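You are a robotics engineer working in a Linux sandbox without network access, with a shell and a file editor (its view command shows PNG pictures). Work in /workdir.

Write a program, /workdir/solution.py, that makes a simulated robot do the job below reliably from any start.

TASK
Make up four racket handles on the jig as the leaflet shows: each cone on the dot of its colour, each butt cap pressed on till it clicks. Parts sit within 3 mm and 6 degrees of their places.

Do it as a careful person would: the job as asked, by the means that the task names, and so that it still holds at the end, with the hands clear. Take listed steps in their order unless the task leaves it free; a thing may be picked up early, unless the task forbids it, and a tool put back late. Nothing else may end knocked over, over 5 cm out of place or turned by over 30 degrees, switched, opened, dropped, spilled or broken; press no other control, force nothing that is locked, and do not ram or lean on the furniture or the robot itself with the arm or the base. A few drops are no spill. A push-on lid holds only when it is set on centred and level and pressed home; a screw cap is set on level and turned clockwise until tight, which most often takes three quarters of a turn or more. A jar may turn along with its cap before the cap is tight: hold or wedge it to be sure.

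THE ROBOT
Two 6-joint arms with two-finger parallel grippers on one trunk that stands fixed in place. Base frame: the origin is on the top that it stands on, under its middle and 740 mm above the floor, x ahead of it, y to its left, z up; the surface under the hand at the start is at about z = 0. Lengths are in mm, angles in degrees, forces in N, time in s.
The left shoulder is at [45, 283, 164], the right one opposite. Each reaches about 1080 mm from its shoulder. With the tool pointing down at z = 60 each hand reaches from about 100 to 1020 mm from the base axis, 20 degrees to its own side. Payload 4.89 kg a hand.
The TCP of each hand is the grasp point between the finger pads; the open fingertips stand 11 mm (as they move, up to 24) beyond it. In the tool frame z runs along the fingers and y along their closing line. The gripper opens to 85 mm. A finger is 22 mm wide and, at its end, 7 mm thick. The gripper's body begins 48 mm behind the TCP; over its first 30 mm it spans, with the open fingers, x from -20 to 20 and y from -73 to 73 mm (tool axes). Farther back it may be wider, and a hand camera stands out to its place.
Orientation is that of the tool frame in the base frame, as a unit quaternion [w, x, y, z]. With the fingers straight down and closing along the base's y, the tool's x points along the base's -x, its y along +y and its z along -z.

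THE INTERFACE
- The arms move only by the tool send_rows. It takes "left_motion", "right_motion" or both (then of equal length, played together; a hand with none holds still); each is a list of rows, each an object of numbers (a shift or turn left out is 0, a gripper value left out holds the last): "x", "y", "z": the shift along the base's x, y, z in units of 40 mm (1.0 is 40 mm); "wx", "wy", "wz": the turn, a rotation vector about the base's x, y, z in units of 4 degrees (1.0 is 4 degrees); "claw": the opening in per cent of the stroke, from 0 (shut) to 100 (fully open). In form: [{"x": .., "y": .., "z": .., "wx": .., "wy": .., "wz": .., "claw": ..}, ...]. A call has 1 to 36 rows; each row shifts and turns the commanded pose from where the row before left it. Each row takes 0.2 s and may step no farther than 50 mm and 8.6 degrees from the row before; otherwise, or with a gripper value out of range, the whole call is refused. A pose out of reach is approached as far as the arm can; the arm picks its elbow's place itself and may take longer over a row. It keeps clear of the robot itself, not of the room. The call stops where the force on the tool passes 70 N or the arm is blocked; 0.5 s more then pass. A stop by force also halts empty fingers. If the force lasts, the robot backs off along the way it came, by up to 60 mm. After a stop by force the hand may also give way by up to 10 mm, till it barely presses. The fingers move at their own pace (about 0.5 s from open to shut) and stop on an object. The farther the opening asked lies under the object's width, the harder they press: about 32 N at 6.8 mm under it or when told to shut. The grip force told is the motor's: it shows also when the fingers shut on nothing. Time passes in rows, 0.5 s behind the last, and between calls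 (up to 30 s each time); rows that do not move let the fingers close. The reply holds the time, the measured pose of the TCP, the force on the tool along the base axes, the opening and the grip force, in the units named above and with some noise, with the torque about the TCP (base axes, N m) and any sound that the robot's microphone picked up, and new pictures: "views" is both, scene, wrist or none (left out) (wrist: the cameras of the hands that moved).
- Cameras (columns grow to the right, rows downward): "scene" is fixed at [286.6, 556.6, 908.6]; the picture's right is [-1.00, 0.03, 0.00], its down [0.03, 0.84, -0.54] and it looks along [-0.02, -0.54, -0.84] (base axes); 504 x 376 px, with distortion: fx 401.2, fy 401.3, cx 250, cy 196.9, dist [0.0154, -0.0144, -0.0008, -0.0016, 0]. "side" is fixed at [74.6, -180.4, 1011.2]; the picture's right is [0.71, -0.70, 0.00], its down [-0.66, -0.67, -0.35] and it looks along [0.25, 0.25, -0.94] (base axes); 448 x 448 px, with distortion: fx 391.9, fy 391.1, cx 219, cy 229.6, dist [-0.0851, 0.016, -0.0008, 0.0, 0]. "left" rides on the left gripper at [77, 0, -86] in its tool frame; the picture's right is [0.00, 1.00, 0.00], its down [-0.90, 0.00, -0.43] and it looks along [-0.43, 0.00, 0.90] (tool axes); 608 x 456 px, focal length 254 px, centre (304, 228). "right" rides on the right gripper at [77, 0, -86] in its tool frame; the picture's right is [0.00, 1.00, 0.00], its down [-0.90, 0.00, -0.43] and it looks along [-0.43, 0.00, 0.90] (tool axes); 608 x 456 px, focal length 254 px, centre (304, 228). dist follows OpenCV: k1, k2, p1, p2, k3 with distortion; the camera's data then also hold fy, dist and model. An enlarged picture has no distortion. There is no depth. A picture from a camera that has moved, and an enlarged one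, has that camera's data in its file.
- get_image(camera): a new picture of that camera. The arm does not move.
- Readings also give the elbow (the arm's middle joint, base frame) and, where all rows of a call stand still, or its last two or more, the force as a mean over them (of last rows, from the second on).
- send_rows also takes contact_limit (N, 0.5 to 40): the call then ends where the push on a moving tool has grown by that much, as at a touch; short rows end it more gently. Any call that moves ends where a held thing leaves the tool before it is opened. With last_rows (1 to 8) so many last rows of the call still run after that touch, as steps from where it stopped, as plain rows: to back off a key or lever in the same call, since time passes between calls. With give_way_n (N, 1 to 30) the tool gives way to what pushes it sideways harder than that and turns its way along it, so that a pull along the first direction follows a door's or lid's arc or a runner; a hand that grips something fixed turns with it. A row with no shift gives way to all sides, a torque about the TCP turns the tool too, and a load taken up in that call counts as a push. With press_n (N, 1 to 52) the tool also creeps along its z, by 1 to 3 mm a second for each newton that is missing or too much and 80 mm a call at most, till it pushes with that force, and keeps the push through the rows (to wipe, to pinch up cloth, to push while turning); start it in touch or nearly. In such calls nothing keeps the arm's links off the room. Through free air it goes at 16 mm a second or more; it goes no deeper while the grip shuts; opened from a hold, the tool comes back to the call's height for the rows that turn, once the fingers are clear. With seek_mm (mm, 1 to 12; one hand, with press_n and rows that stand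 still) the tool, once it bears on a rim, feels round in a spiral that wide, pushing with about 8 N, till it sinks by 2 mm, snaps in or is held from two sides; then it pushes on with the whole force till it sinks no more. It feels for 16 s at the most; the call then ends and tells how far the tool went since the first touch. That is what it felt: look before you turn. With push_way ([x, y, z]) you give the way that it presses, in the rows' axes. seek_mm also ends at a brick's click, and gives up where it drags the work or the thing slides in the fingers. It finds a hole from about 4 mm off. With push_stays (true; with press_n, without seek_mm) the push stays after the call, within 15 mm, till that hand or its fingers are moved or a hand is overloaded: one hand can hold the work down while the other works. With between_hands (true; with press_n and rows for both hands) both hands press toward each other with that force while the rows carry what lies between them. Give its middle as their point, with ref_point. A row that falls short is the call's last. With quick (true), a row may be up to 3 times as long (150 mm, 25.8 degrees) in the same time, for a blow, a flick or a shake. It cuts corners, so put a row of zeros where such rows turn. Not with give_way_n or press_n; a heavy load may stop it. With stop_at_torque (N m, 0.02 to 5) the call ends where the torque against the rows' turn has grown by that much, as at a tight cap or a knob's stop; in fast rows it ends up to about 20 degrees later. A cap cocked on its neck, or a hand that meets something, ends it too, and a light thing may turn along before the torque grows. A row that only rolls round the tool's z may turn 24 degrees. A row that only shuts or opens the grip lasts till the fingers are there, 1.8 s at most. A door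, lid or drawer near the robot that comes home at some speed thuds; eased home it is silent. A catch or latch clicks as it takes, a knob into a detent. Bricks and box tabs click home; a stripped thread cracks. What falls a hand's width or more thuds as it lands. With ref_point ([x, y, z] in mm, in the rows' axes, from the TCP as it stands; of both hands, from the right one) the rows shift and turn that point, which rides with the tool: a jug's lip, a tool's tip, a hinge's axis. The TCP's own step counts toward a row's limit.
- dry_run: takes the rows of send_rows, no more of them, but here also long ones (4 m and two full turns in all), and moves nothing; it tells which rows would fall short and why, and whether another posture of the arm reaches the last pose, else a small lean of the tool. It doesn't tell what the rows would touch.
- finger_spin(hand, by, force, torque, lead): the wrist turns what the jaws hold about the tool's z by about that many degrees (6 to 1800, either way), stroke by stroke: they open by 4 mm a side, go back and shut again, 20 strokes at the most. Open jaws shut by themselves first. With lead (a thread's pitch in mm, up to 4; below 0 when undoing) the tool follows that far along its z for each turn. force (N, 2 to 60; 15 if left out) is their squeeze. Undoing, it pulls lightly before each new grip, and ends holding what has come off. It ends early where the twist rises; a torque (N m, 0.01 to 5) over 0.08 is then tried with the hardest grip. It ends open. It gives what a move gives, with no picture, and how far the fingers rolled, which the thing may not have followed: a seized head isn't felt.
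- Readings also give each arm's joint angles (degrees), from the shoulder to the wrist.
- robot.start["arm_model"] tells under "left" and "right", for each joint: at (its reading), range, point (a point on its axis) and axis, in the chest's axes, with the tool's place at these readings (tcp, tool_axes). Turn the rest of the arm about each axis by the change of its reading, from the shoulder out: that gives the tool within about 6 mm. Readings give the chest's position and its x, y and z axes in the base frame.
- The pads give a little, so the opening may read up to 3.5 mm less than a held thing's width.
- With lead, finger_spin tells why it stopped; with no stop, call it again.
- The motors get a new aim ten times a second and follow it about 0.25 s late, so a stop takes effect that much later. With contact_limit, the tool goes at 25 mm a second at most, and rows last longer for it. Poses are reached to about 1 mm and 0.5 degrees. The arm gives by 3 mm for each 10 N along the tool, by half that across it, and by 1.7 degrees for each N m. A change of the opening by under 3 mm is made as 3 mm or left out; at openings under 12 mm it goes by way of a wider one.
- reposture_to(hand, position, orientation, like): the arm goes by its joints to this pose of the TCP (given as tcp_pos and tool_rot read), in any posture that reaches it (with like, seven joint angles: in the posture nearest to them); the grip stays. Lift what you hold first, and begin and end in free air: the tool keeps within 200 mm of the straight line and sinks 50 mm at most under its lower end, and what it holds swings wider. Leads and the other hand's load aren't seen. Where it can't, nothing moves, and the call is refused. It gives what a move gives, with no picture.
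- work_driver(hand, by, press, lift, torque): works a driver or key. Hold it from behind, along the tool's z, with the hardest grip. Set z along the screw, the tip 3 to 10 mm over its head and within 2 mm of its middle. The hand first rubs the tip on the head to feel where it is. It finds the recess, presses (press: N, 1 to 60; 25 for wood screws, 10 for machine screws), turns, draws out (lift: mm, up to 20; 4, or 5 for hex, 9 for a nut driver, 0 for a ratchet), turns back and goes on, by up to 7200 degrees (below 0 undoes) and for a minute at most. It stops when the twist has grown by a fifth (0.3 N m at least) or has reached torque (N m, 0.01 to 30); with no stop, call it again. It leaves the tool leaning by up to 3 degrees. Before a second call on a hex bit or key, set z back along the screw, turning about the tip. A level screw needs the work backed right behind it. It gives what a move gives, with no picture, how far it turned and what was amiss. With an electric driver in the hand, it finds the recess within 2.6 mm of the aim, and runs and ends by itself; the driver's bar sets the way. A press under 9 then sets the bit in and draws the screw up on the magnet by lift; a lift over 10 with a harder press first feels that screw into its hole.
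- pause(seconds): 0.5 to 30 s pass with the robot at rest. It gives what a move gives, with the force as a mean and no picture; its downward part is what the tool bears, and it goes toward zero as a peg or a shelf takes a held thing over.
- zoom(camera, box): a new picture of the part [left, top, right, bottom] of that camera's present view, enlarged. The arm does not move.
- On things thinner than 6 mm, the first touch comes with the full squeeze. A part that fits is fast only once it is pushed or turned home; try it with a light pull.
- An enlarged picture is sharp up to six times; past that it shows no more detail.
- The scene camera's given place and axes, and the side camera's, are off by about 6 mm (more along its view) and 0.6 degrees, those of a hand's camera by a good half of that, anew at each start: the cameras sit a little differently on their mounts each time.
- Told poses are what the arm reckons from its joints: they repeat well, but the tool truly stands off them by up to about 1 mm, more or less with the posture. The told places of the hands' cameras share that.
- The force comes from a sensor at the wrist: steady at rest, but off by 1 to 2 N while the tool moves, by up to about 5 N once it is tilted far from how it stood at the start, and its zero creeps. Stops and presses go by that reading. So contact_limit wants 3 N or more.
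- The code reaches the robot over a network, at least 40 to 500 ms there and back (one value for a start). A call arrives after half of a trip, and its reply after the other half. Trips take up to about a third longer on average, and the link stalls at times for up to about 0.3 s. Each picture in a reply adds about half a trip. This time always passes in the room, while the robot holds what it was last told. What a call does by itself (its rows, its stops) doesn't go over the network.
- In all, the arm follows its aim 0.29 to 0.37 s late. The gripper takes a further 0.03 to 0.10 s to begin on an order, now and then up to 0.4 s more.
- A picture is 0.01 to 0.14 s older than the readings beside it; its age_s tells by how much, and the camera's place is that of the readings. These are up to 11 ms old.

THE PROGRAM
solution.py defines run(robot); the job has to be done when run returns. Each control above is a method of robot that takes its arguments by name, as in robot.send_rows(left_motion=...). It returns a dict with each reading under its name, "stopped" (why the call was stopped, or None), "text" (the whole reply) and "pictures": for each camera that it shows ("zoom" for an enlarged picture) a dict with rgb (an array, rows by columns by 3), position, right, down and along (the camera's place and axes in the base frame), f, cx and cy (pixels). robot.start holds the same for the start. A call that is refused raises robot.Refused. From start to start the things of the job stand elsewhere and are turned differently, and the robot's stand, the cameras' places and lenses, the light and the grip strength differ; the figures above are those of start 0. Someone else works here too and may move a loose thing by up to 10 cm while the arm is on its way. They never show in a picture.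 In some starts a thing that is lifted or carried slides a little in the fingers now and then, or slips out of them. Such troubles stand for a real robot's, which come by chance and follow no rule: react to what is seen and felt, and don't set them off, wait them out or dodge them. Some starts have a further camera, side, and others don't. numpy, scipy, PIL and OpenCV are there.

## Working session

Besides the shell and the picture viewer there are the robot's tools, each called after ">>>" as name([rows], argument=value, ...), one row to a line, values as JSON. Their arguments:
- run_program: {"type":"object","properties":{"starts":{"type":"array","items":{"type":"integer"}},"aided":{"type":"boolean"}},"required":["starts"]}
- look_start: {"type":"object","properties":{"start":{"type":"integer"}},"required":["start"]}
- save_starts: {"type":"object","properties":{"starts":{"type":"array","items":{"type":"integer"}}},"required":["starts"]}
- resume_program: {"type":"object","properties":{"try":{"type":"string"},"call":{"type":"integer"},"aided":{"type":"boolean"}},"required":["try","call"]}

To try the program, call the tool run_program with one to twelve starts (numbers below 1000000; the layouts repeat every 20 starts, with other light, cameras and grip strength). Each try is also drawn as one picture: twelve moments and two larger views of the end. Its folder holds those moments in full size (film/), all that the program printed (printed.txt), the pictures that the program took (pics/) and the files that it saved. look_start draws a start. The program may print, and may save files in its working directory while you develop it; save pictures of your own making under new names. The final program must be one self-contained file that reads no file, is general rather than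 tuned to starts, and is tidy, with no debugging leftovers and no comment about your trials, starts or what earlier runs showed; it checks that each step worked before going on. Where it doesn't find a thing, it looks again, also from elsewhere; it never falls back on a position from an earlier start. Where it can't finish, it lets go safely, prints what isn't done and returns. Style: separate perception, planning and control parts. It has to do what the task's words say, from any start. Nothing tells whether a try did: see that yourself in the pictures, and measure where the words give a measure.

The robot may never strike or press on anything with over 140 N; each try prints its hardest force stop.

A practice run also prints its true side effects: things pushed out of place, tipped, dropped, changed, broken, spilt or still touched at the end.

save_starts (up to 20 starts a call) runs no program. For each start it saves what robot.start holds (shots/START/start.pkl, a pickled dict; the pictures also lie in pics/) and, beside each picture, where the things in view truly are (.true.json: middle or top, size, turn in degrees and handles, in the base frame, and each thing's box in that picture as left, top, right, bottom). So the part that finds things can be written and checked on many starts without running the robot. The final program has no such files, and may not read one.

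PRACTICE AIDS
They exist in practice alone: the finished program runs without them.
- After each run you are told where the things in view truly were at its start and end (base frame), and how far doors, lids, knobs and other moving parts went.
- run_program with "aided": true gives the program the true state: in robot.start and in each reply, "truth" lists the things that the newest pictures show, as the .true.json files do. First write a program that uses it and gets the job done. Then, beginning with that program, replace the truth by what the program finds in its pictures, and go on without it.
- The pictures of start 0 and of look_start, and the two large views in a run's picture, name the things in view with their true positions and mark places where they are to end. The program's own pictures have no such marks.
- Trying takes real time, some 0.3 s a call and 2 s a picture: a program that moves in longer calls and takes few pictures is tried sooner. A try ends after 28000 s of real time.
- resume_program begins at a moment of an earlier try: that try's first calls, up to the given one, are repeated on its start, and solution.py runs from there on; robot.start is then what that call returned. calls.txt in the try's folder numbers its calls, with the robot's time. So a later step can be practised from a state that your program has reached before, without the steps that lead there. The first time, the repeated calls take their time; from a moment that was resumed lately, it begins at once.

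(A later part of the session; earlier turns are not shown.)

```bash
cd /workdir && cat src/c_planning.py
```

```text
# ======================================================================================
# Planning: grasps, ways in and out of the work, and routes between them
# ======================================================================================

STANDOFF = 90.0        # the empty hand looks at a part from this far back
HOVER = 8.0            # a part is lined up this far over where it goes on
WORK_GAP = 3.0         # the least room that the hand needs at the work
TRAVEL_GAP = 22.0      # ... and the room that it keeps on its way
HEADROOM, SHELF_DEPTH = 645.0, 260.0   # the shelf over the back of the bench
DETOURS = 120          # places by way of which a route may go
STEEPEST = 58          # degrees that the tool may lean
POSTURE_SCALE = np.array([500, 400, 400, 250, 250, 90])   # mm of travel for each radian

# Where a part is gripped across its axis: (height of the pads' middle, width there, cost).
GRIP_PLACES = {CONE: ((41.2, 25.4, 0), (30, 25.4, 4), (11, 18.4, 7)),
               HANDLE: ((132, 24, 0), (105, 24, 4), (75, 24, 4), (40, 24, 5)),
               CAP: ((7.5, 29.2, 0),)}
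GRIP_DEPTH = {CONE: 8, HANDLE: 16, CAP: 2.5}   # how far the fingertips may go beyond that place


class Arm:
    """Kinematics of one arm with its elbow up.

    A posture is (bearing, rise of the upper arm, bend of the elbow, pitch, sway, roll) in radians.
    """

    def __init__(self, model, chest):
        base, shoulder, _, elbow, wrist, hub, flange = np.array(model["point"]) + chest
        across, last = np.array(model["axis"])[[1, 6]]
        centre = flange + (hub - flange) @ last * last
        self.shoulder = np.array([base[0], base[1], shoulder[2]])
        self.offset = (centre - base) @ across
        self.upper, self.fore = (length(np.cross(link, across))
                                 for link in (elbow - shoulder, wrist - elbow))
        self.wrist, self.hand = length(centre - hub), length(model["tcp"] + chest - centre)
        self.column = rod(self.shoulder * (1, 1, 0), self.shoulder, 68)

    @staticmethod
    def plane(bearing):
        cos, sin = np.cos(bearing), np.sin(bearing)
        return np.stack([cos, sin, 0 * cos], -1), np.stack([-sin, cos, 0 * cos], -1)

    def posture(self, poses):
        """The postures for tool poses, and which of them the arm can take with some to spare."""
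        x, z = poses[..., :3, 0], poses[..., :3, 2]
        centre = poses[..., :3, 3] - self.hand * z - self.shoulder
        radius = np.maximum(length(centre[..., :2]), abs(self.offset))
        bearing = np.arctan2(centre[..., 1], centre[..., 0]) - np.arcsin(self.offset / radius)
        ahead, across = self.plane(bearing)
        link = np.cross(z, across)
        link /= length(link)[..., None] + 1e-9
        wrist = centre - self.wrist * link
        out, up = np.sum(wrist * ahead, -1), wrist[..., 2]
        bend = np.arccos(np.clip((out ** 2 + up ** 2 - self.upper ** 2 - self.fore ** 2)
                                 / (2 * self.upper * self.fore), -1, 1))
        rise = np.arctan2(up, out) + np.arctan2(self.fore * np.sin(bend),
                                                self.upper + self.fore * np.cos(bend))
        pitch = np.arctan2(link[..., 2], np.sum(link * ahead, -1))
        sway = np.arcsin(np.clip(np.sum(z * across, -1), -1, 1))
        roll = np.arctan2(np.sum(x * np.cross(link, z), -1), -np.sum(x * link, -1))
        fine = ((radius > abs(self.offset) + 25) & (bend > np.radians(22)) & (bend < np.radians(156))
                & (np.abs(roll) < np.radians(166)))
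        return np.stack([bearing, rise, bend, pitch, sway, roll], -1), fine

    def chain(self, postures):
        """The tool poses of postures, and the arm's links as (start, end, radius)."""
        bearing, rise, bend, pitch, sway, roll = np.moveaxis(postures, -1, 0)
        ahead, across = self.plane(bearing)

        def raised(angle):
            return np.cos(angle)[..., None] * ahead + np.sin(angle)[..., None] * (0, 0, 1)

        inward = np.sign(self.offset) * across
        shoulder = self.shoulder + 0 * ahead
        elbow = shoulder + self.upper * raised(rise)
        wrist = elbow + self.fore * raised(rise - bend)
        link = raised(pitch)
        hub = wrist + self.offset * across
        centre = hub + self.wrist * link
        z = np.cos(sway)[..., None] * raised(pitch - np.pi / 2) + np.sin(sway)[..., None] * across
        x = np.sin(roll)[..., None] * np.cross(link, z) - np.cos(roll)[..., None] * link
        poses = np.zeros(bearing.shape + (4, 4))
        poses[..., :3, :] = np.stack([x, np.cross(z, x), z, centre + self.hand * z], -1)
        poses[..., 3, 3] = 1
        return poses, [(shoulder, shoulder + 138 * inward, 72),
                       (shoulder + 138 * inward, elbow + 138 * inward, 84),
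                       (elbow + 138 * inward, elbow + 7 * inward, 72),
                       (elbow + 7 * inward, wrist + 7 * inward, 56),
                       (wrist - 10 * inward, hub, 50),
                       (hub - 15 * link, centre, 50),
                       (centre - 15 * z, centre + (self.hand - 112) * z, 46)]

    def body(self, pose, thickest=np.inf):
        """The arm as things, with its tool at a pose."""
        links = self.chain(self.posture(pose)[0])[1]
        return [self.column] + [rod(start, end, min(radius, thickest)) for start, end, radius in links]


def link_distance(points, start, end, radius):
    """How far each set of points is from the capsule that goes with it."""
    points, axis = points - start[:, None], (end - start)[:, None]
    share = np.clip(np.sum(points * axis, -1) / np.sum(axis * axis, -1), 0, 1)
    return length(points - share[..., None] * axis) - radius


@lru_cache(maxsize=None)
def skin(shape):
    return np.vstack([piece.skin(6 if piece in shape.body else 14) for piece in shape.pieces])


@dataclass(eq=False)
class Grasp:
    held: np.ndarray     # the part's pose in the tool frame
    width: float         # of the part between the pads
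    opening: int         # of the fingers as they come and go
    cost: float


def holds(shape):
    """Yields the ways to have a part between pads that are at the origin and close along y.

    Each is (the part's pose, its width there, cost).
    """
    for (height, width, cost), pitch in product(GRIP_PLACES[shape], range(-180, 180, 15)):
        yield turn(y=pitch) @ shift(z=-height), width, cost
    if shape is not HANDLE:
        for roll in (-90, 90):
            yield turn(x=roll) @ shift(z=-shape.top / 2), shape.top, 6


@lru_cache(maxsize=None)
def grasps(shape):
    """The holds of a part, with the pads more or less deep and the fingers more or less open."""
    deepest = GRIP_DEPTH[shape]
    pads = [(0, deepest, 0), (0, min(deepest, 4) - 1, 0.8)]
    pads += [(side * 6, depth, cost) for side in (-1, 1)
             for depth, cost in ((min(deepest, 6), 0.5), (1, 1.2))]
    found = []
    for (pose, width, hold_cost), (aside, depth, cost) in product(holds(shape), pads):
        held = shift(aside, 0, fingertip(width) - depth) @ DOWN @ pose
        points = carry(held, skin(shape))
        if min(piece.distance(points).min() for piece in gripper(round(width)).extras) > WORK_GAP:
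            found += [Grasp(held, width, round(width + spare), hold_cost + cost + spare_cost)
                      for spare, spare_cost in ((15, 0), (10, 1.5))]
    return found


def lean_cost(tools):
    degrees = lean(-tools[..., :3, 2])
    return np.where(degrees > STEEPEST, np.inf, 0.8 * (degrees / 15) ** 1.5)


@dataclass(eq=False)
class Target:
    """The poses that a part may have at the work, and the way of the full hand from there:

    straight up by `rise`, then along the tool's z by `back`.
    """
    poses: np.ndarray
    rise: float = 0.0
    back: float = 0.0


@dataclass(eq=False)
class Access:
    """A way to the work: the part's pose there, the tool's pose, and what it costs."""
    part: np.ndarray
    tool: np.ndarray
    posture: np.ndarray
    cost: float


@dataclass(eq=False)
class Plan:
    side: str
    part: Thing
    grasp: Grasp
    pick: Access
    cost: float


class Planner:
    def __init__(self, bench, arms, tool_pose):
        self.bench, self.arms, self.tool_pose = bench, arms, tool_pose
        self.parks = {side: shift(127, 188 * sign, 680) @ DOWN for side, sign in SIDES.items()}
        self.parked = {side: arms[side].body(pose) + [Thing(gripper(85), pose)]
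                       for side, pose in self.parks.items()}

    def present(self, side):
        return self.arms[side].posture(self.tool_pose(side))[0]

    def stations(self):
        """The stations in the order of the work: a handle near a shoulder is in that arm's way."""
        def clearance(station):
            top = self.bench.seat(CAP, station).centre
            return min(length(top - arm.shoulder) for arm in self.arms.values())
        return sorted(range(len(STATIONS)), key=clearance, reverse=True)

    def gaps(self, side, postures, opening, load=None, slack=0.0):
        """For each posture the room between the arm and each obstacle; the other arm is parked.

        The arm's links, though not its hand, are taken as thinner by the `slack`.
        """
        arm = self.arms[side]
        tools, links = arm.chain(postures)
        carried = skin(gripper(opening))
        if load is not None:
            carried = np.vstack([carried, carry(load.pose, skin(load.shape)[::2])])
        hand = carry(tools, carried)
        balls, radii = [], []
        for start, end, radius in links:
            for share in np.linspace(0, 1, int(length(end - start).max() / 35) + 2):
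                balls.append(start + share * (end - start))
                radii.append(radius - slack)
        points = np.concatenate([hand, np.stack(balls, 1)], 1)
        radii = np.concatenate([np.zeros(len(carried)), radii])
        x, y, z = np.moveaxis(points, -1, 0)
        (_, right), (wall, left) = self.bench.low, self.bench.high
        room = (z, wall - x, left - y, y - right, np.maximum(wall - SHELF_DEPTH - x, HEADROOM - z))
        columns = [(gap - radii).min(1) for gap in room] + [arm.column.distance(hand).min(1)]
        columns += [link_distance(hand, *links[i]).min(1) for i in (1, 3)]
        low = points.min(0) - radii[:, None] - TRAVEL_GAP
        high = points.max(0) + radii[:, None] + TRAVEL_GAP
        others = [thing for name in SIDES if name != side for thing in self.parked[name]]
        for thing in self.bench.things() + others:
            for piece in thing.shape.pieces:
                corners = carry(thing.pose, piece.corners)
                near = ((high > corners.min(0)) & (low < corners.max(0))).all(1)
                local = (points[:, near] - thing.pose[:3, 3]) @ thing.pose[:3, :3]
                columns.append((piece.distance(local) - radii[near]).min(1, initial=TRAVEL_GAP))
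        return np.minimum(np.stack(columns, 1), TRAVEL_GAP)

    def accesses(self, side, target, held, opening):
        """The ways to have the tool at a target; the empty hand comes or goes along the tool's z."""
        tools = target.poses @ inverse(held)
        costs = lean_cost(tools)
        parts, tools, costs = (array[np.isfinite(costs)] for array in (target.poses, tools, costs))
        steps = [(up, 0) for up in np.linspace(0, target.rise, 5)] + [(target.rise, target.back)]
        steps += [(0, STANDOFF * share) for share in (0.15, 0.35, 0.65, 1)]
        tracks = np.stack([shift(z=up) @ tools @ shift(z=-off) for up, off in steps], 1)
        postures, fine = self.arms[side].posture(tracks)
        found = []
        for i in np.flatnonzero(fine.all(1)):
            gaps = self.gaps(side, postures[i], opening).min(0)
            if gaps.min() >= WORK_GAP:
                bends = np.degrees(postures[i, :, 2])
                strain = max(45 - bends.min(), 0) / 15 + max(bends.max() - 148, 0) / 8
                crowding = 3 * np.sum(np.maximum(1 - gaps / 16, 0) ** 2)
                found.append(Access(parts[i], tools[i], postures[i, 0], costs[i] + strain + crowding))
        return found

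    @staticmethod
    def travel_cost(start, end):
        return length((end - start) * POSTURE_SCALE) / 700

    def by_effort(self, side, accesses):
        """Accesses in the order of their cost with the way there."""
        here = self.present(side)
        return sorted(accesses, key=lambda access: access.cost + self.travel_cost(here, access.posture))

    def lift(self, part):
        """How far a part has to rise to be free of pegs, pins and the parts beside it."""
        lowest = carry(part.pose, part.shape.corners)[:, 2].min()
        on_jig = self.bench.ground(part.centre) == JIG_TOP
        return max((PIN_TOP + 25 if on_jig else 68 if part.shape is HANDLE else 85) - lowest, 30)

    def plans(self, parts, target, sides, dearest=np.inf):
        """Yields the ways, cheapest first, to take one of the parts so that it can go to a target.

        `sides` gives the hands that may do it, each with what it costs to use it; no grasp
        may cost more than `dearest`.
        """
        waiting = []
        for part, grasp in product(parts, grasps(parts[0].shape)):
            to_tool = inverse(grasp.held)
            least = lean_cost(part.variants() @ to_tool).min() + lean_cost(target.poses @ to_tool).min()
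            if np.isfinite(least) and grasp.cost <= dearest:
                waiting += [(least + grasp.cost + cost, side, part, grasp) for side, cost in sides.items()]
        ready, places = [], {}
        for least, side, part, grasp in sorted(waiting, key=lambda entry: entry[0]):
            while ready and ready[0].cost < least + 3.5:
                yield ready.pop(0)
            picks = self.accesses(side, Target(part.variants(), self.lift(part)), grasp.held, grasp.opening)
            if picks and (side, grasp) not in places:
                places[side, grasp] = self.accesses(side, target, grasp.held, grasp.opening)
            for pick in picks if places.get((side, grasp)) else []:
                onward = min(place.cost + self.travel_cost(pick.posture, place.posture) / 2
                             for place in places[side, grasp])
                there = self.travel_cost(self.present(side), pick.posture)
                ready.append(Plan(side, part, grasp, pick,
                                  sides[side] + grasp.cost + there + pick.cost + onward))
            ready.sort(key=lambda plan: plan.cost)
        yield from ready

    @staticmethod
    def seating(seat):
        """The target for a part that goes on the jig; from its end the camera sees where it goes."""
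        rise = MOUTH[seat.shape] - SEAT[seat.shape] + HOVER
        return Target(seat.variants(), rise, 55 if seat.shape is CAP else 20)

    def rest_poses(self, part, tilt):
        """Poses at a tilt for a part on the free top, near the jig and within both arms' reach."""
        spots = grid((180, -360), (self.bench.high[0] - 150, 360), 30).reshape(-1, 3)
        room = np.min([thing.distance(spots + (0, 0, 10)) for thing in self.bench.things()], axis=0)
        reach = np.min([length((spots - arm.shoulder)[:, :2]) for arm in self.arms.values()], axis=0)
        needed = 45 + part.shape.top / 2 * (tilt > 0)
        costs = (length(spots - self.bench.jig.pose[:3, 3]) + 20 * np.maximum(needed - room, 0)
                 + 3 * np.maximum(340 - reach, 0))
        return [shift(*spots[costs.argmin()]) @ pose for pose in attitudes(part.shape, tilt)[::3]]

    @staticmethod
    def resting(part, poses):
        return Target(np.concatenate([replace(part, pose=pose).variants() for pose in poses]), 60)

    def rests(self, part):
        """Yields the targets at which a part can be put down."""
        for tilt in REST_TILTS[part.shape]:
            yield self.resting(part, self.rest_poses(part, tilt))

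    def stopovers(self, part, target):
        """Yields rests on a part's way to a target: those from which it gets there, then any."""
        def onward_cost(pose):
            plans = self.plans([replace(part, pose=pose)], target, dict.fromkeys(SIDES, 0), dearest=1.2)
            return next((plan.cost for plan in plans), np.inf)

        hopeful = False
        for tilt in REST_TILTS[part.shape]:
            poses = np.array(self.rest_poses(part, tilt))
            costs = np.array([onward_cost(pose) for pose in poses])
            if np.isfinite(costs.min()):
                hopeful = True
                yield self.resting(part, poses[costs < costs.min() + 2.5])
        if hopeful:
            yield from self.rests(part)

    def viewpoints(self, side, point, distance):
        """The ways to have the open hand point at something from a distance."""
        target = Target(np.array([shift(*point) @ turn(z=angle) for angle in range(0, 360, 30)]))
        return [access for pitch in (0, -20, 20)
                for access in self.accesses(side, target, shift(z=distance) @ DOWN @ turn(y=pitch), 85)]

    def presses(self, side, cap):
        """The ways to have the shut fingers' lowest edge just over the middle of a cap."""
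        return [access for pitch in (0, -15, 15, -30, 30) for access in self.accesses(
            side, Target(cap.variants()),
            shift(-11 * np.sign(pitch), 0, fingertip(0)) @ DOWN @ turn(y=pitch) @ shift(z=-CAP.top - HOVER), 0)]

    @staticmethod
    def between(start, end, step):
        count = int(length((end - start) * POSTURE_SCALE) / step) + 2
        return np.linspace(start, end, count)

    def route(self, side, goal, opening, load=None):
        """The legs, each a run of tool poses, that take a hand to a goal clear of everything."""
        arm = self.arms[side]
        ends = np.array([self.present(side), arm.posture(goal)[0]])
        tools = arm.chain(ends)[0]
        random = np.random.default_rng(0)
        detours = arm.chain(ends[0] + random.random((DETOURS, 1)) * (ends[1] - ends[0]))[0]
        detours[:, :2, 3] += random.uniform(-150, 150, (DETOURS, 2))
        detours[:, 2, 3] = random.uniform(tools[:, 2, 3].min() - 20, tools[:, 2, 3].max() + 170, DETOURS)
        above = [shift(z=up) @ pose for pose in tools for up in (30, 70, 120, 180)]
        postures, fine = arm.posture(np.concatenate([above, detours]))
        for slack in (0, TRAVEL_GAP - WORK_GAP):
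            path = self.shortest_path(np.vstack([ends, postures[fine]]),
                                      partial(self.gaps, side, opening=opening, load=load, slack=slack))
            if path is not None:
                return [arm.chain(self.between(start, end, 4))[0] for start, end in zip(path, path[1:])]
        return None

    def shortest_path(self, nodes, gaps_of):
        """Postures that lead from the first node to the second and nowhere get closer to a thing."""
        gaps = gaps_of(nodes)
        free = (gaps >= np.minimum(gaps[0], gaps[1]) - 1).all(1)
        nodes, gaps = nodes[free], gaps[free]
        costs = length((nodes[:, None] - nodes) * POSTURE_SCALE) + 40
        clear = set()
        for _ in range(400):
            before = dijkstra(costs, indices=0, return_predecessors=True)[1]
            if before[1] < 0:
                break
            path = [1]
            while path[0] != 0:
                path.insert(0, before[path[0]])
            legs = list(zip(path, path[1:]))
            for a, b in (leg for leg in legs if leg not in clear):
                passing = gaps_of(self.between(nodes[a], nodes[b], 12))
                if (passing < np.minimum(gaps[a], gaps[b]) - 2).any():
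                    costs[a, b] = costs[b, a] = 0
                    break
                clear.add((a, b))
            else:
                return nodes[path]
        return None
```

```bash
cd /workdir && cat src/d_control.py src/e_job.py
```

```text
# ======================================================================================
# Control: the robot's calls, the hands' moves and the taking of pictures
# ======================================================================================

MOST_ROWS = 36
ARM_GIVE = 0.5         # mm for each N along the tool
STILL = {"x": 0}
TILES = [(left, 74, left + 288, 290) for left in (24, 160, 296)]


class Link:
    """Passes calls to the robot, keeps its latest readings and counts the clicks that it hears."""

    def __init__(self, robot):
        self.robot, self.readings, self.clicks = robot, robot.start, 0

    def call(self, control, **arguments):
        try:
            reply = getattr(self.robot, control)(**arguments)
        except self.robot.Refused as refusal:
            raise Trouble(f"{control} was refused: {refusal}") from refusal
        if "left_tcp_pos" in reply:
            self.readings = reply
        heard = [line for line in reply["text"].splitlines() if line.startswith("heard")]
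        self.clicks += any("snap" in line or "click" in line for line in heard)
        return reply


def row(move, rotation=(0, 0, 0)):
    values = np.concatenate([np.divide(move, 40), np.divide(rotation, 4)])
    return dict(zip(("x", "y", "z", "wx", "wy", "wz"), values.tolist()))


class Hand:
    def __init__(self, link, side):
        self.link, self.side = link, side
        self.load = None     # the held part, in the tool frame
        self.span = 0.0      # its width between the pads
        self.opening = 85    # to which the fingers open

    @property
    def pose(self):
        pose = shift(*self.link.readings[f"{self.side}_tcp_pos"])
        pose[:3, :3] = Rotation.from_quat(np.roll(self.link.readings[f"{self.side}_tool_rot"], -1)).as_matrix()
        return pose

    @property
    def width(self):
        return max(round(self.link.readings[f"{self.side}_width"]), 0)

    @property
    def held(self):
        """The held part in the base frame."""
        return replace(self.load, pose=self.pose @ self.load.pose)

    def spans(self, width):
        return abs(self.width - width) < 4

    def near(self, pose, distance, degrees):
        move, rotation = difference(self.pose, pose)
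        return length(move) < distance and length(rotation) < degrees

    def send(self, rows, **options):
        """Plays rows, and tells why they were stopped, if they were."""
        for first in range(0, len(rows), MOST_ROWS):
            motion = {f"{self.side}_motion": rows[first:first + MOST_ROWS]}
            stopped = self.link.call("send_rows", **motion, **options)["stopped"]
            if self.load and not self.spans(self.span):
                lost, self.load = self.load, None
                raise Trouble(f"the {lost.label} has slipped out of the fingers")
            if stopped:
                return stopped
        return None

    def rows(self, poses):
        return [row(*difference(start, end)) for start, end in zip([self.pose, *poses], poses)]

    def line(self, goal, step):
        """Poses, a step apart, on the straight way to a goal."""
        start = self.pose
        move, rotation = difference(start, goal)
        count = int(max(length(move) / step, length(rotation) / min(step, 7))) + 1
        return [shift(*start[:3, 3] + share * move) @ turn(*share * rotation) @ shift(*-start[:3, 3]) @ start
                for share in np.linspace(0, 1, count + 1)[1:]]

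    def thin(self, poses, step, degrees):
        """As few of a fine run of poses as keep each step within bounds."""
        kept = [self.pose]
        for pose, following in zip(poses, poses[1:]):
            move, rotation = difference(kept[-1], following)
            if length(move) > step or length(rotation) > degrees:
                kept.append(pose)
        return kept[1:] + [poses[-1]]

    def reaches(self, poses):
        """Whether the robot agrees that it can follow a fine run of poses."""
        rows = self.rows(self.thin(poses, 90, 25))[:MOST_ROWS]
        return "every row is in reach" in self.link.call("dry_run", **{f"{self.side}_motion": rows})["text"]

    def follow(self, poses):
        """Goes through free air along a run of poses."""
        stopped = self.send(self.rows(self.thin(poses, 40, 7)) + [STILL] * 2)
        if stopped or not self.near(poses[-1], 6, 4):
            raise Trouble(f"the {self.side} arm did not get there: {stopped or 'it fell short'}")

    def glide(self, goal):
        self.follow(self.line(goal, 4))

    def aim(self, goal, point):
        """Goes to a pose and trims it till a point of the tool frame is as it would be there."""
        self.glide(goal)
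        for _ in range(4):
            error = (carry(goal, point) - carry(self.pose, point))[0] * (1, 1, 0)
            if np.abs(error).max() < 0.6:
                break
            self.send([row(np.round(error))] + [STILL] * 2)

    def touch(self, move, step, limit):
        """Shifts the tool till it meets a force, and tells whether it did."""
        count = int(np.ceil(length(move) / step))
        return bool(count and self.send([row(np.divide(move, count))] * count + [STILL], contact_limit=limit))

    def feel(self, move, step=5.0, limit=7.0):
        """Shifts the tool till something stops it twice at the same place; tells whether it did."""
        way, start, left = np.divide(move, length(move) + 1e-9), self.pose[:3, 3], length(move)
        while left > 0.5 and self.touch(way * left, step, limit):
            before, left = left, length(move) - (self.pose[:3, 3] - start) @ way
            if before - left < 1.5:
                return True
        return False

    def push(self, force, **options):
        """Presses straight down with a force, and eases off again by as much as the arm gave."""
        self.send([STILL] * 6, press_n=force, push_way=[0, 0, -1], **options)
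        self.send([row((0, 0, ARM_GIVE * force)), STILL])

    def spread(self, opening):
        """Sets the empty fingers, or lets go of what they hold."""
        self.load, self.opening = None, opening
        if abs(self.width - opening) > 2:
            self.send([{"claw": opening / 0.85}, STILL])

    def shut(self):
        self.send([{"claw": 0}, STILL, STILL])


class Eyes:
    """Takes pictures with the hand cameras and masks the robot in them."""

    def __init__(self, link, hands, arms):
        self.link, self.hands, self.arms = link, hands, arms
        self.cameras = {side: Camera() for side in SIDES}

    def look(self, side):
        picture = self.link.call("get_image", camera=side)["pictures"][side]
        masks = []
        for name, hand in self.hands.items():
            masks += self.arms[name].body(hand.pose, 66)[:5] + [Thing(gripper(hand.width), hand.pose)]
        return View(picture, self.cameras[side], masks)

    def enlarge(self, side, whole, box):
        picture = self.link.call("zoom", camera=side, box=[int(edge) for edge in box])["pictures"]["zoom"]
        return View(picture, self.cameras[side], whole.masks, whole)

    def close_up(self, side, whole, points, margin):
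        """An enlarged picture of some points and so many mm round them."""
        pixels = whole.project(points)
        span = np.ptp(pixels, axis=0) + 2 * margin * whole.scale(points.mean(0))
        size = np.clip(np.ceil(max(span / (4, 3))), 26, whole.size[0] // 4) * np.array([4, 3])
        corner = np.clip(np.round((pixels.min(0) + pixels.max(0) - size) / 2), 0, whole.size - size)
        return self.enlarge(side, whole, [*corner, *corner + size])

    def overview(self, side):
        """A whole picture and enlarged tiles of it."""
        whole = self.look(side)
        return whole, [self.enlarge(side, whole, box) for box in TILES]


# ======================================================================================
# The job
# ======================================================================================

TRIES = 4
PRESS_FORCES = (18, 34, 52)
OVER_LEAFLET = 325.0   # a height of the TCP at which the hand passes over the leaflet


class Job:
    """One hand works at a time; the other waits at its park, high over the back of the bench."""

    def __init__(self, robot):
        start = robot.start
        arms = {side: Arm(start["arm_model"][side], np.array(start["chest position"])) for side in SIDES}
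        self.link, self.bench = Link(robot), Bench()
        self.hands = {side: Hand(self.link, side) for side in SIDES}
        self.eyes = Eyes(self.link, self.hands, arms)
        self.planner = Planner(self.bench, arms, lambda side: self.hands[side].pose)
        self.hand = None   # the one that is away from its park

    # Getting about

    def stow(self):
        """Lifts both hands over the leaflet, draws them from under the shelf and parks them."""
        for side, sign in SIDES.items():
            hand = self.hands[side]
            hand.glide(shift(z=max(OVER_LEAFLET - hand.pose[2, 3], 0)) @ hand.pose)
            hand.glide(shift(280, 220 * sign, hand.pose[2, 3]) @ DOWN)
            hand.glide(shift(250, 220 * sign, 600) @ DOWN)
            hand.glide(self.planner.parks[side])

    def park(self):
        if self.hand:
            if not self.travel(self.hand.side, self.planner.parks[self.hand.side]):
                raise Trouble(f"the {self.hand.side} hand finds no way back")
            self.hand.spread(85)
            self.hand = None

    def travel(self, side, goal, opening=None, beyond=()):
        """Takes a hand to a goal if there is a way there, and on through the poses `beyond`."""
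        hand = self.hands[side]
        opening = hand.opening if opening is None else opening
        legs = self.planner.route(side, goal, hand.width if hand.load else opening, hand.load)
        if legs is None:
            return False
        if self.hand is not hand:
            self.park()
        if not hand.reaches([pose for leg in legs for pose in leg] + list(beyond)):
            return False
        self.hand = hand
        if not hand.load:
            hand.spread(opening)
        for leg in legs:
            hand.follow(leg)
        return True

    def visit(self, side, accesses, opening=None, rise=0.0, back=0.0):
        """Goes to the first access that can be reached, or stops so far above and behind it."""
        for access in accesses[:8]:
            if self.travel(side, shift(z=rise) @ access.tool @ shift(z=-back), opening, [access.tool]):
                return access
        return None

    def side_costs(self):
        return {side: 1.5 * (self.hand not in (None, hand)) for side, hand in self.hands.items()}

    def withdraw(self):
        """Opens the hand and draws it back from the work."""
        self.hand.spread(self.hand.opening)
        if self.hand.feel(-STANDOFF * self.hand.pose[:3, 2], limit=10):
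            raise Trouble(f"the {self.hand.side} hand is caught")

    # Looking

    def take_stock(self):
        """Surveys the bench from the parks and, if something is missing, from elsewhere too."""
        self.park()
        overviews = [self.eyes.overview(side) for side in SIDES]
        wholes = [whole for whole, _ in overviews]
        tiles = [tile for _, some in overviews for tile in some]
        if not self.bench.seated:
            measure_room(wholes, self.bench)
        if not survey(tiles, self.bench):
            for side, sign in SIDES.items():
                places = self.planner.viewpoints(side, (300, 270 * sign, 0), 420)
                if self.visit(side, self.planner.by_effort(side, places), 85):
                    tiles += [self.eyes.look(side)]
            self.park()
            survey(tiles, self.bench)
        if self.bench.jig is None:
            raise Trouble("the jig is not in sight")

    def calibrate(self, side):
        views = []
        for distance, roll in ((380, 0), (190, -135), (190, -45), (190, 45), (190, 135)):
            places = self.planner.viewpoints(side, self.bench.jig.centre, distance)
            places.sort(key=lambda place: place.cost + abs(np.degrees(place.posture[5]) - roll) / 25)
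            if self.visit(side, places, 85):
                views.append(self.eyes.look(side))
        if len(views) < 3:
            raise Trouble(f"the {side} hand cannot look at the jig from enough sides")
        calibrate(self.eyes.cameras[side], views, self.bench.jig)

    def prepare(self):
        if self.bench.jig is None:
            self.take_stock()
        for side, camera in self.eyes.cameras.items():
            if not camera.calibrated:
                self.calibrate(side)

    def look_closely(self, thing, margin):
        """Updates what is round a thing, and gives an enlarged picture of it."""
        whole = self.eyes.look(self.hand.side)
        refresh(whole, self.bench, thing.centre)
        return self.eyes.close_up(self.hand.side, whole, carry(thing.pose, thing.shape.corners), margin)

    def confirm(self, shape, station):
        """Whether a part is seen on its seat, from where the hand is or from another side."""
        side = self.hand.side
        for attempt in range(3):
            if attempt:
                places = self.planner.viewpoints(side, self.bench.seat(shape, station).centre, 190)
                places = [place for place in places if not self.hand.near(place.tool, 999, 70)]
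                self.visit(side, self.planner.by_effort(side, places), 85)
            view = self.look_closely(self.bench.seat(shape, station), 15)
            seat = self.bench.seat(shape, station)
            seen = find_seated(view, seat, self.bench.assembly_without(station))
            if seen.score > 0.4 and length(seen.centre - seat.centre) < 3:
                return seen
        return None

    # Handling

    def approach(self, parts, target):
        """Goes to look at one of the parts from where it can be taken for a target."""
        failures = Counter()
        for plan in self.planner.plans(parts, target, self.side_costs()):
            if failures[plan.side, plan.part] < 3:
                if self.visit(plan.side, [plan.pick], plan.grasp.opening, back=STANDOFF):
                    return plan
                failures[plan.side, plan.part] += 1
        return None

    def inspect(self, part):
        """Has a close look at a part, with whichever hand can; tells whether one could."""
        for side in sorted(SIDES, key=self.side_costs().get):
            if self.visit(side, self.planner.by_effort(side, self.planner.viewpoints(side, part.centre, 190)), 85):
                examine(self.look_closely(part, 15), part, self.bench)
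                return True
        return False

    def take(self, parts, target):
        """Picks up one of the parts for a target, and tells whether any of them can go there."""
        plan = self.approach(parts, target)
        if plan is None and self.inspect(parts[0]):
            plan = self.approach(parts, target)
        for _ in range(TRIES):
            if plan is None:
                return False
            hand, looked_from = self.hand, self.hand.pose
            examine(self.look_closely(plan.part, 15), plan.part, self.bench)
            plan = self.approach([plan.part], target)
            if plan and self.hand is hand and hand.near(looked_from, 25, 30):
                self.grip(plan)
                return True
        raise Trouble(f"no steady look at the {parts[0].label}")

    def grip(self, plan):
        hand, part = self.hand, plan.part
        hand.aim(plan.pick.tool @ shift(z=-STANDOFF), np.array([0, 0, STANDOFF]))
        try:
            hand.feel(plan.pick.tool[:3, 3] - hand.pose[:3, 3])
            if not hand.near(plan.pick.tool, 3.5, 3):
                raise Trouble(f"something is in the way of the fingers at the {part.label}")
            hand.shut()
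            if not hand.spans(plan.grasp.width):
                raise Trouble(f"the fingers have missed the {part.label}")
            hand.load, hand.span = replace(part, pose=plan.grasp.held), plan.grasp.width
            if hand.feel((0, 0, self.planner.lift(part)), limit=12):
                raise Trouble(f"the {part.label} does not come free")
        except Trouble:
            self.withdraw()
            raise
        self.bench.loose.remove(part)

    def carry_to(self, target):
        """Takes the held part to the end of a target's way, and gives the access that it is for."""
        hand = self.hand
        places = self.planner.accesses(hand.side, target, hand.load.pose, hand.opening)
        return self.visit(hand.side, self.planner.by_effort(hand.side, places), None, target.rise, target.back)

    def put_down(self, targets):
        """Sets the held part on the top at the first of some targets that can be reached."""
        hand = self.hand
        for target in targets:
            if self.carry_to(target):
                hand.feel((0, 0, 25 - target.rise))
                hand.feel((0, 0, -30), step=1.5, limit=5)
                self.withdraw()
                return
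        raise Trouble(f"there is no place to put the {hand.load.label} down")

    def line_up(self, station):
        """Brings the held part just over its seat, by what the camera shows of both."""
        hand, bench, shape = self.hand, self.bench, self.hand.load.shape
        for _ in range(TRIES):
            target = self.planner.seating(bench.seat(shape, station))
            if not self.carry_to(target):
                raise Trouble(f"there is no way to the seat of the {hand.load.label}")
            whole = self.eyes.look(hand.side)
            if not track(whole, bench.jig, bench.assembly() + bench.loose + [hand.held], flat):
                raise Trouble("the jig is not where it was")
            seat = bench.seat(shape, station)
            shown = [hand.held, seat] if shape is CAP else [hand.held]
            corners = np.vstack([carry(thing.pose, shape.corners) for thing in shown])
            view = self.eyes.close_up(hand.side, whole, corners, 12)
            hand.load = find_held(view, hand.load, hand.pose)
            if shape is CAP:
                handle = find_seated(view, bench.seat(HANDLE, station), [hand.held])
                if handle.score < 0.4:
                    continue
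                top = handle.pose @ shift(z=HANDLE.top)
                seat.pose = shift(*top[:2, 3], SEAT[CAP]) @ turn(z=heading(top))
            goal = shift(z=target.rise) @ nearest_variant(seat, hand.held.pose).pose @ inverse(hand.load.pose)
            if hand.near(goal @ shift(z=-target.back), 12, 8):
                hand.aim(goal, hand.load.pose[:3, 3])
                return
        raise Trouble(f"the {hand.load.label} cannot be lined up")

    def lower(self, seek):
        """Slides the lined-up part down, and tells whether it came to rest on its seat."""
        hand, shape = self.hand, self.hand.load.shape

        def down_to(height, step, limit):
            return hand.feel((0, 0, min(height - hand.held.pose[2, 3], 0)), step, limit)

        if down_to(MOUTH[shape] - 6, 1, 8):
            if not seek:
                return False
            hand.push(10, seek_mm=5)
        if down_to(SEAT[shape] + 4, 5, 14):
            return False
        for _ in range(3):
            if not hand.touch((0, 0, SEAT[shape] - 7 - hand.held.pose[2, 3]), 1, 8):
                break
            if hand.held.pose[2, 3] < SEAT[shape] + 2.5:
                return True
        return False

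    def put_on(self, station):
        """Puts the held part on a station, lets go of it and checks that it is there."""
        hand, part = self.hand, self.hand.load
        for attempt in range(TRIES):
            self.line_up(station)
            hover, clicks = hand.pose[2, 3], self.link.clicks
            try:
                if self.lower(seek=attempt > 0):
                    break
                hand.feel((0, 0, hover - hand.pose[2, 3]), limit=20)
            except Trouble:
                if hand.load:
                    raise
                break
        else:
            raise Trouble(f"the {part.label} does not go on")
        self.withdraw()
        if not self.confirm(part.shape, station):
            raise Trouble(f"the {part.label} is not on its seat")
        self.bench.seated.add((part.shape, station))
        if part.shape is CAP and self.link.clicks > clicks:
            self.bench.clicked.add(station)

    def mount(self, shape, station):
        """Fetches the part for a station, by way of the bench top if one grasp will not do."""
        for _ in range(TRIES):
            seat = self.bench.seat(shape, station)
            parts = [part for part in self.bench.loose if part.label == seat.label]
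            if not parts:
                raise Trouble(f"no loose {seat.label} is in sight")
            target = self.planner.seating(seat)
            if self.take(parts, target):
                self.put_on(station)
                return
            stopovers = self.planner.stopovers(parts[0], target)
            rest = next((rest for rest in stopovers if self.take(parts, rest)), None)
            if rest is None:
                break
            self.put_down(chain([rest], self.planner.rests(parts[0])))
            self.take_stock()
        raise Trouble(f"the {seat.label} cannot be reached")

    def press(self, station):
        """Presses a cap with the shut fingertips, harder each time, till it clicks."""
        cap = self.bench.seat(CAP, station)
        costs = self.side_costs()
        ways = {side: self.planner.by_effort(side, self.planner.presses(side, cap)) for side in SIDES}
        sides = sorted((side for side in SIDES if ways[side]), key=lambda side: costs[side] + ways[side][0].cost)
        access = next(filter(None, (self.visit(side, ways[side], 0, back=STANDOFF) for side in sides)), None)
        seen = access and self.confirm(CAP, station)
        if not seen:
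            raise Trouble("the cap cannot be reached for pressing")
        hand, clicks = self.hand, self.link.clicks
        access = replace(access, tool=shift(*(seen.centre - cap.centre) * (1, 1, 0)) @ access.tool)
        if not self.visit(hand.side, [access], 0):
            raise Trouble("the cap cannot be reached for pressing")
        if hand.touch((0, 0, -HOVER - 5), 1, 5):
            for force in PRESS_FORCES:
                if self.link.clicks == clicks:
                    hand.push(force)
        if self.link.clicks > clicks:
            self.bench.clicked.add(station)
        hand.glide(access.tool)
        hand.glide(access.tool @ shift(z=-STANDOFF))
        if station not in self.bench.clicked:
            raise Trouble("the cap has not clicked")

    # The whole

    def recover(self):
        if self.hand and self.hand.load:
            self.put_down(self.planner.rests(self.hand.load))
        self.take_stock()

    def work_through(self, steps):
        """Does the steps, coming back to those that went wrong a few times."""
        failures = dict.fromkeys(steps, 0)
        stale = False
        while failures:
            step = min(failures, key=failures.get)
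            try:
                if stale:
                    self.recover()
                stale = False
                step()
                del failures[step]
            except Trouble as trouble:
                print(f"Trouble: {trouble}")
                stale = True
                failures[step] += 1
                if failures[step] == TRIES:
                    del failures[step]

    def finish_station(self, shape, station):
        if (shape, station) not in self.bench.seated:
            self.mount(shape, station)
        if shape is CAP and station not in self.bench.clicked:
            self.press(station)

    def work(self):
        self.stow()
        self.work_through([self.prepare])
        if self.bench.dots is None:
            return
        stations = self.planner.stations()
        for shape in PARTS:
            self.work_through([self.recover])
            self.work_through([partial(self.finish_station, shape, station) for station in stations])
            stations = [station for station in stations if (shape, station) in self.bench.seated]

    def leave(self):
        """Leaves the hands empty and clear of the work."""
        if self.hand and self.hand.load:
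            self.put_down(self.planner.rests(self.hand.load))
        self.park()

    def undone(self):
        missing = [f"station {station + 1} has no {shape.name}" for shape in PARTS
                   for station in range(len(STATIONS)) if (shape, station) not in self.bench.seated]
        return missing + [f"the cap of station {station + 1} has not clicked"
                          for shape, station in self.bench.seated
                          if shape is CAP and station not in self.bench.clicked]


def run(robot):
    job = Job(robot)
    for stage in (job.work, job.leave):
        try:
            stage()
        except Trouble as trouble:
            print(f"Trouble: {trouble}")
    undone = job.undone()
    print("Not done: " + "; ".join(undone) if undone else "All four handles are made up.")
```

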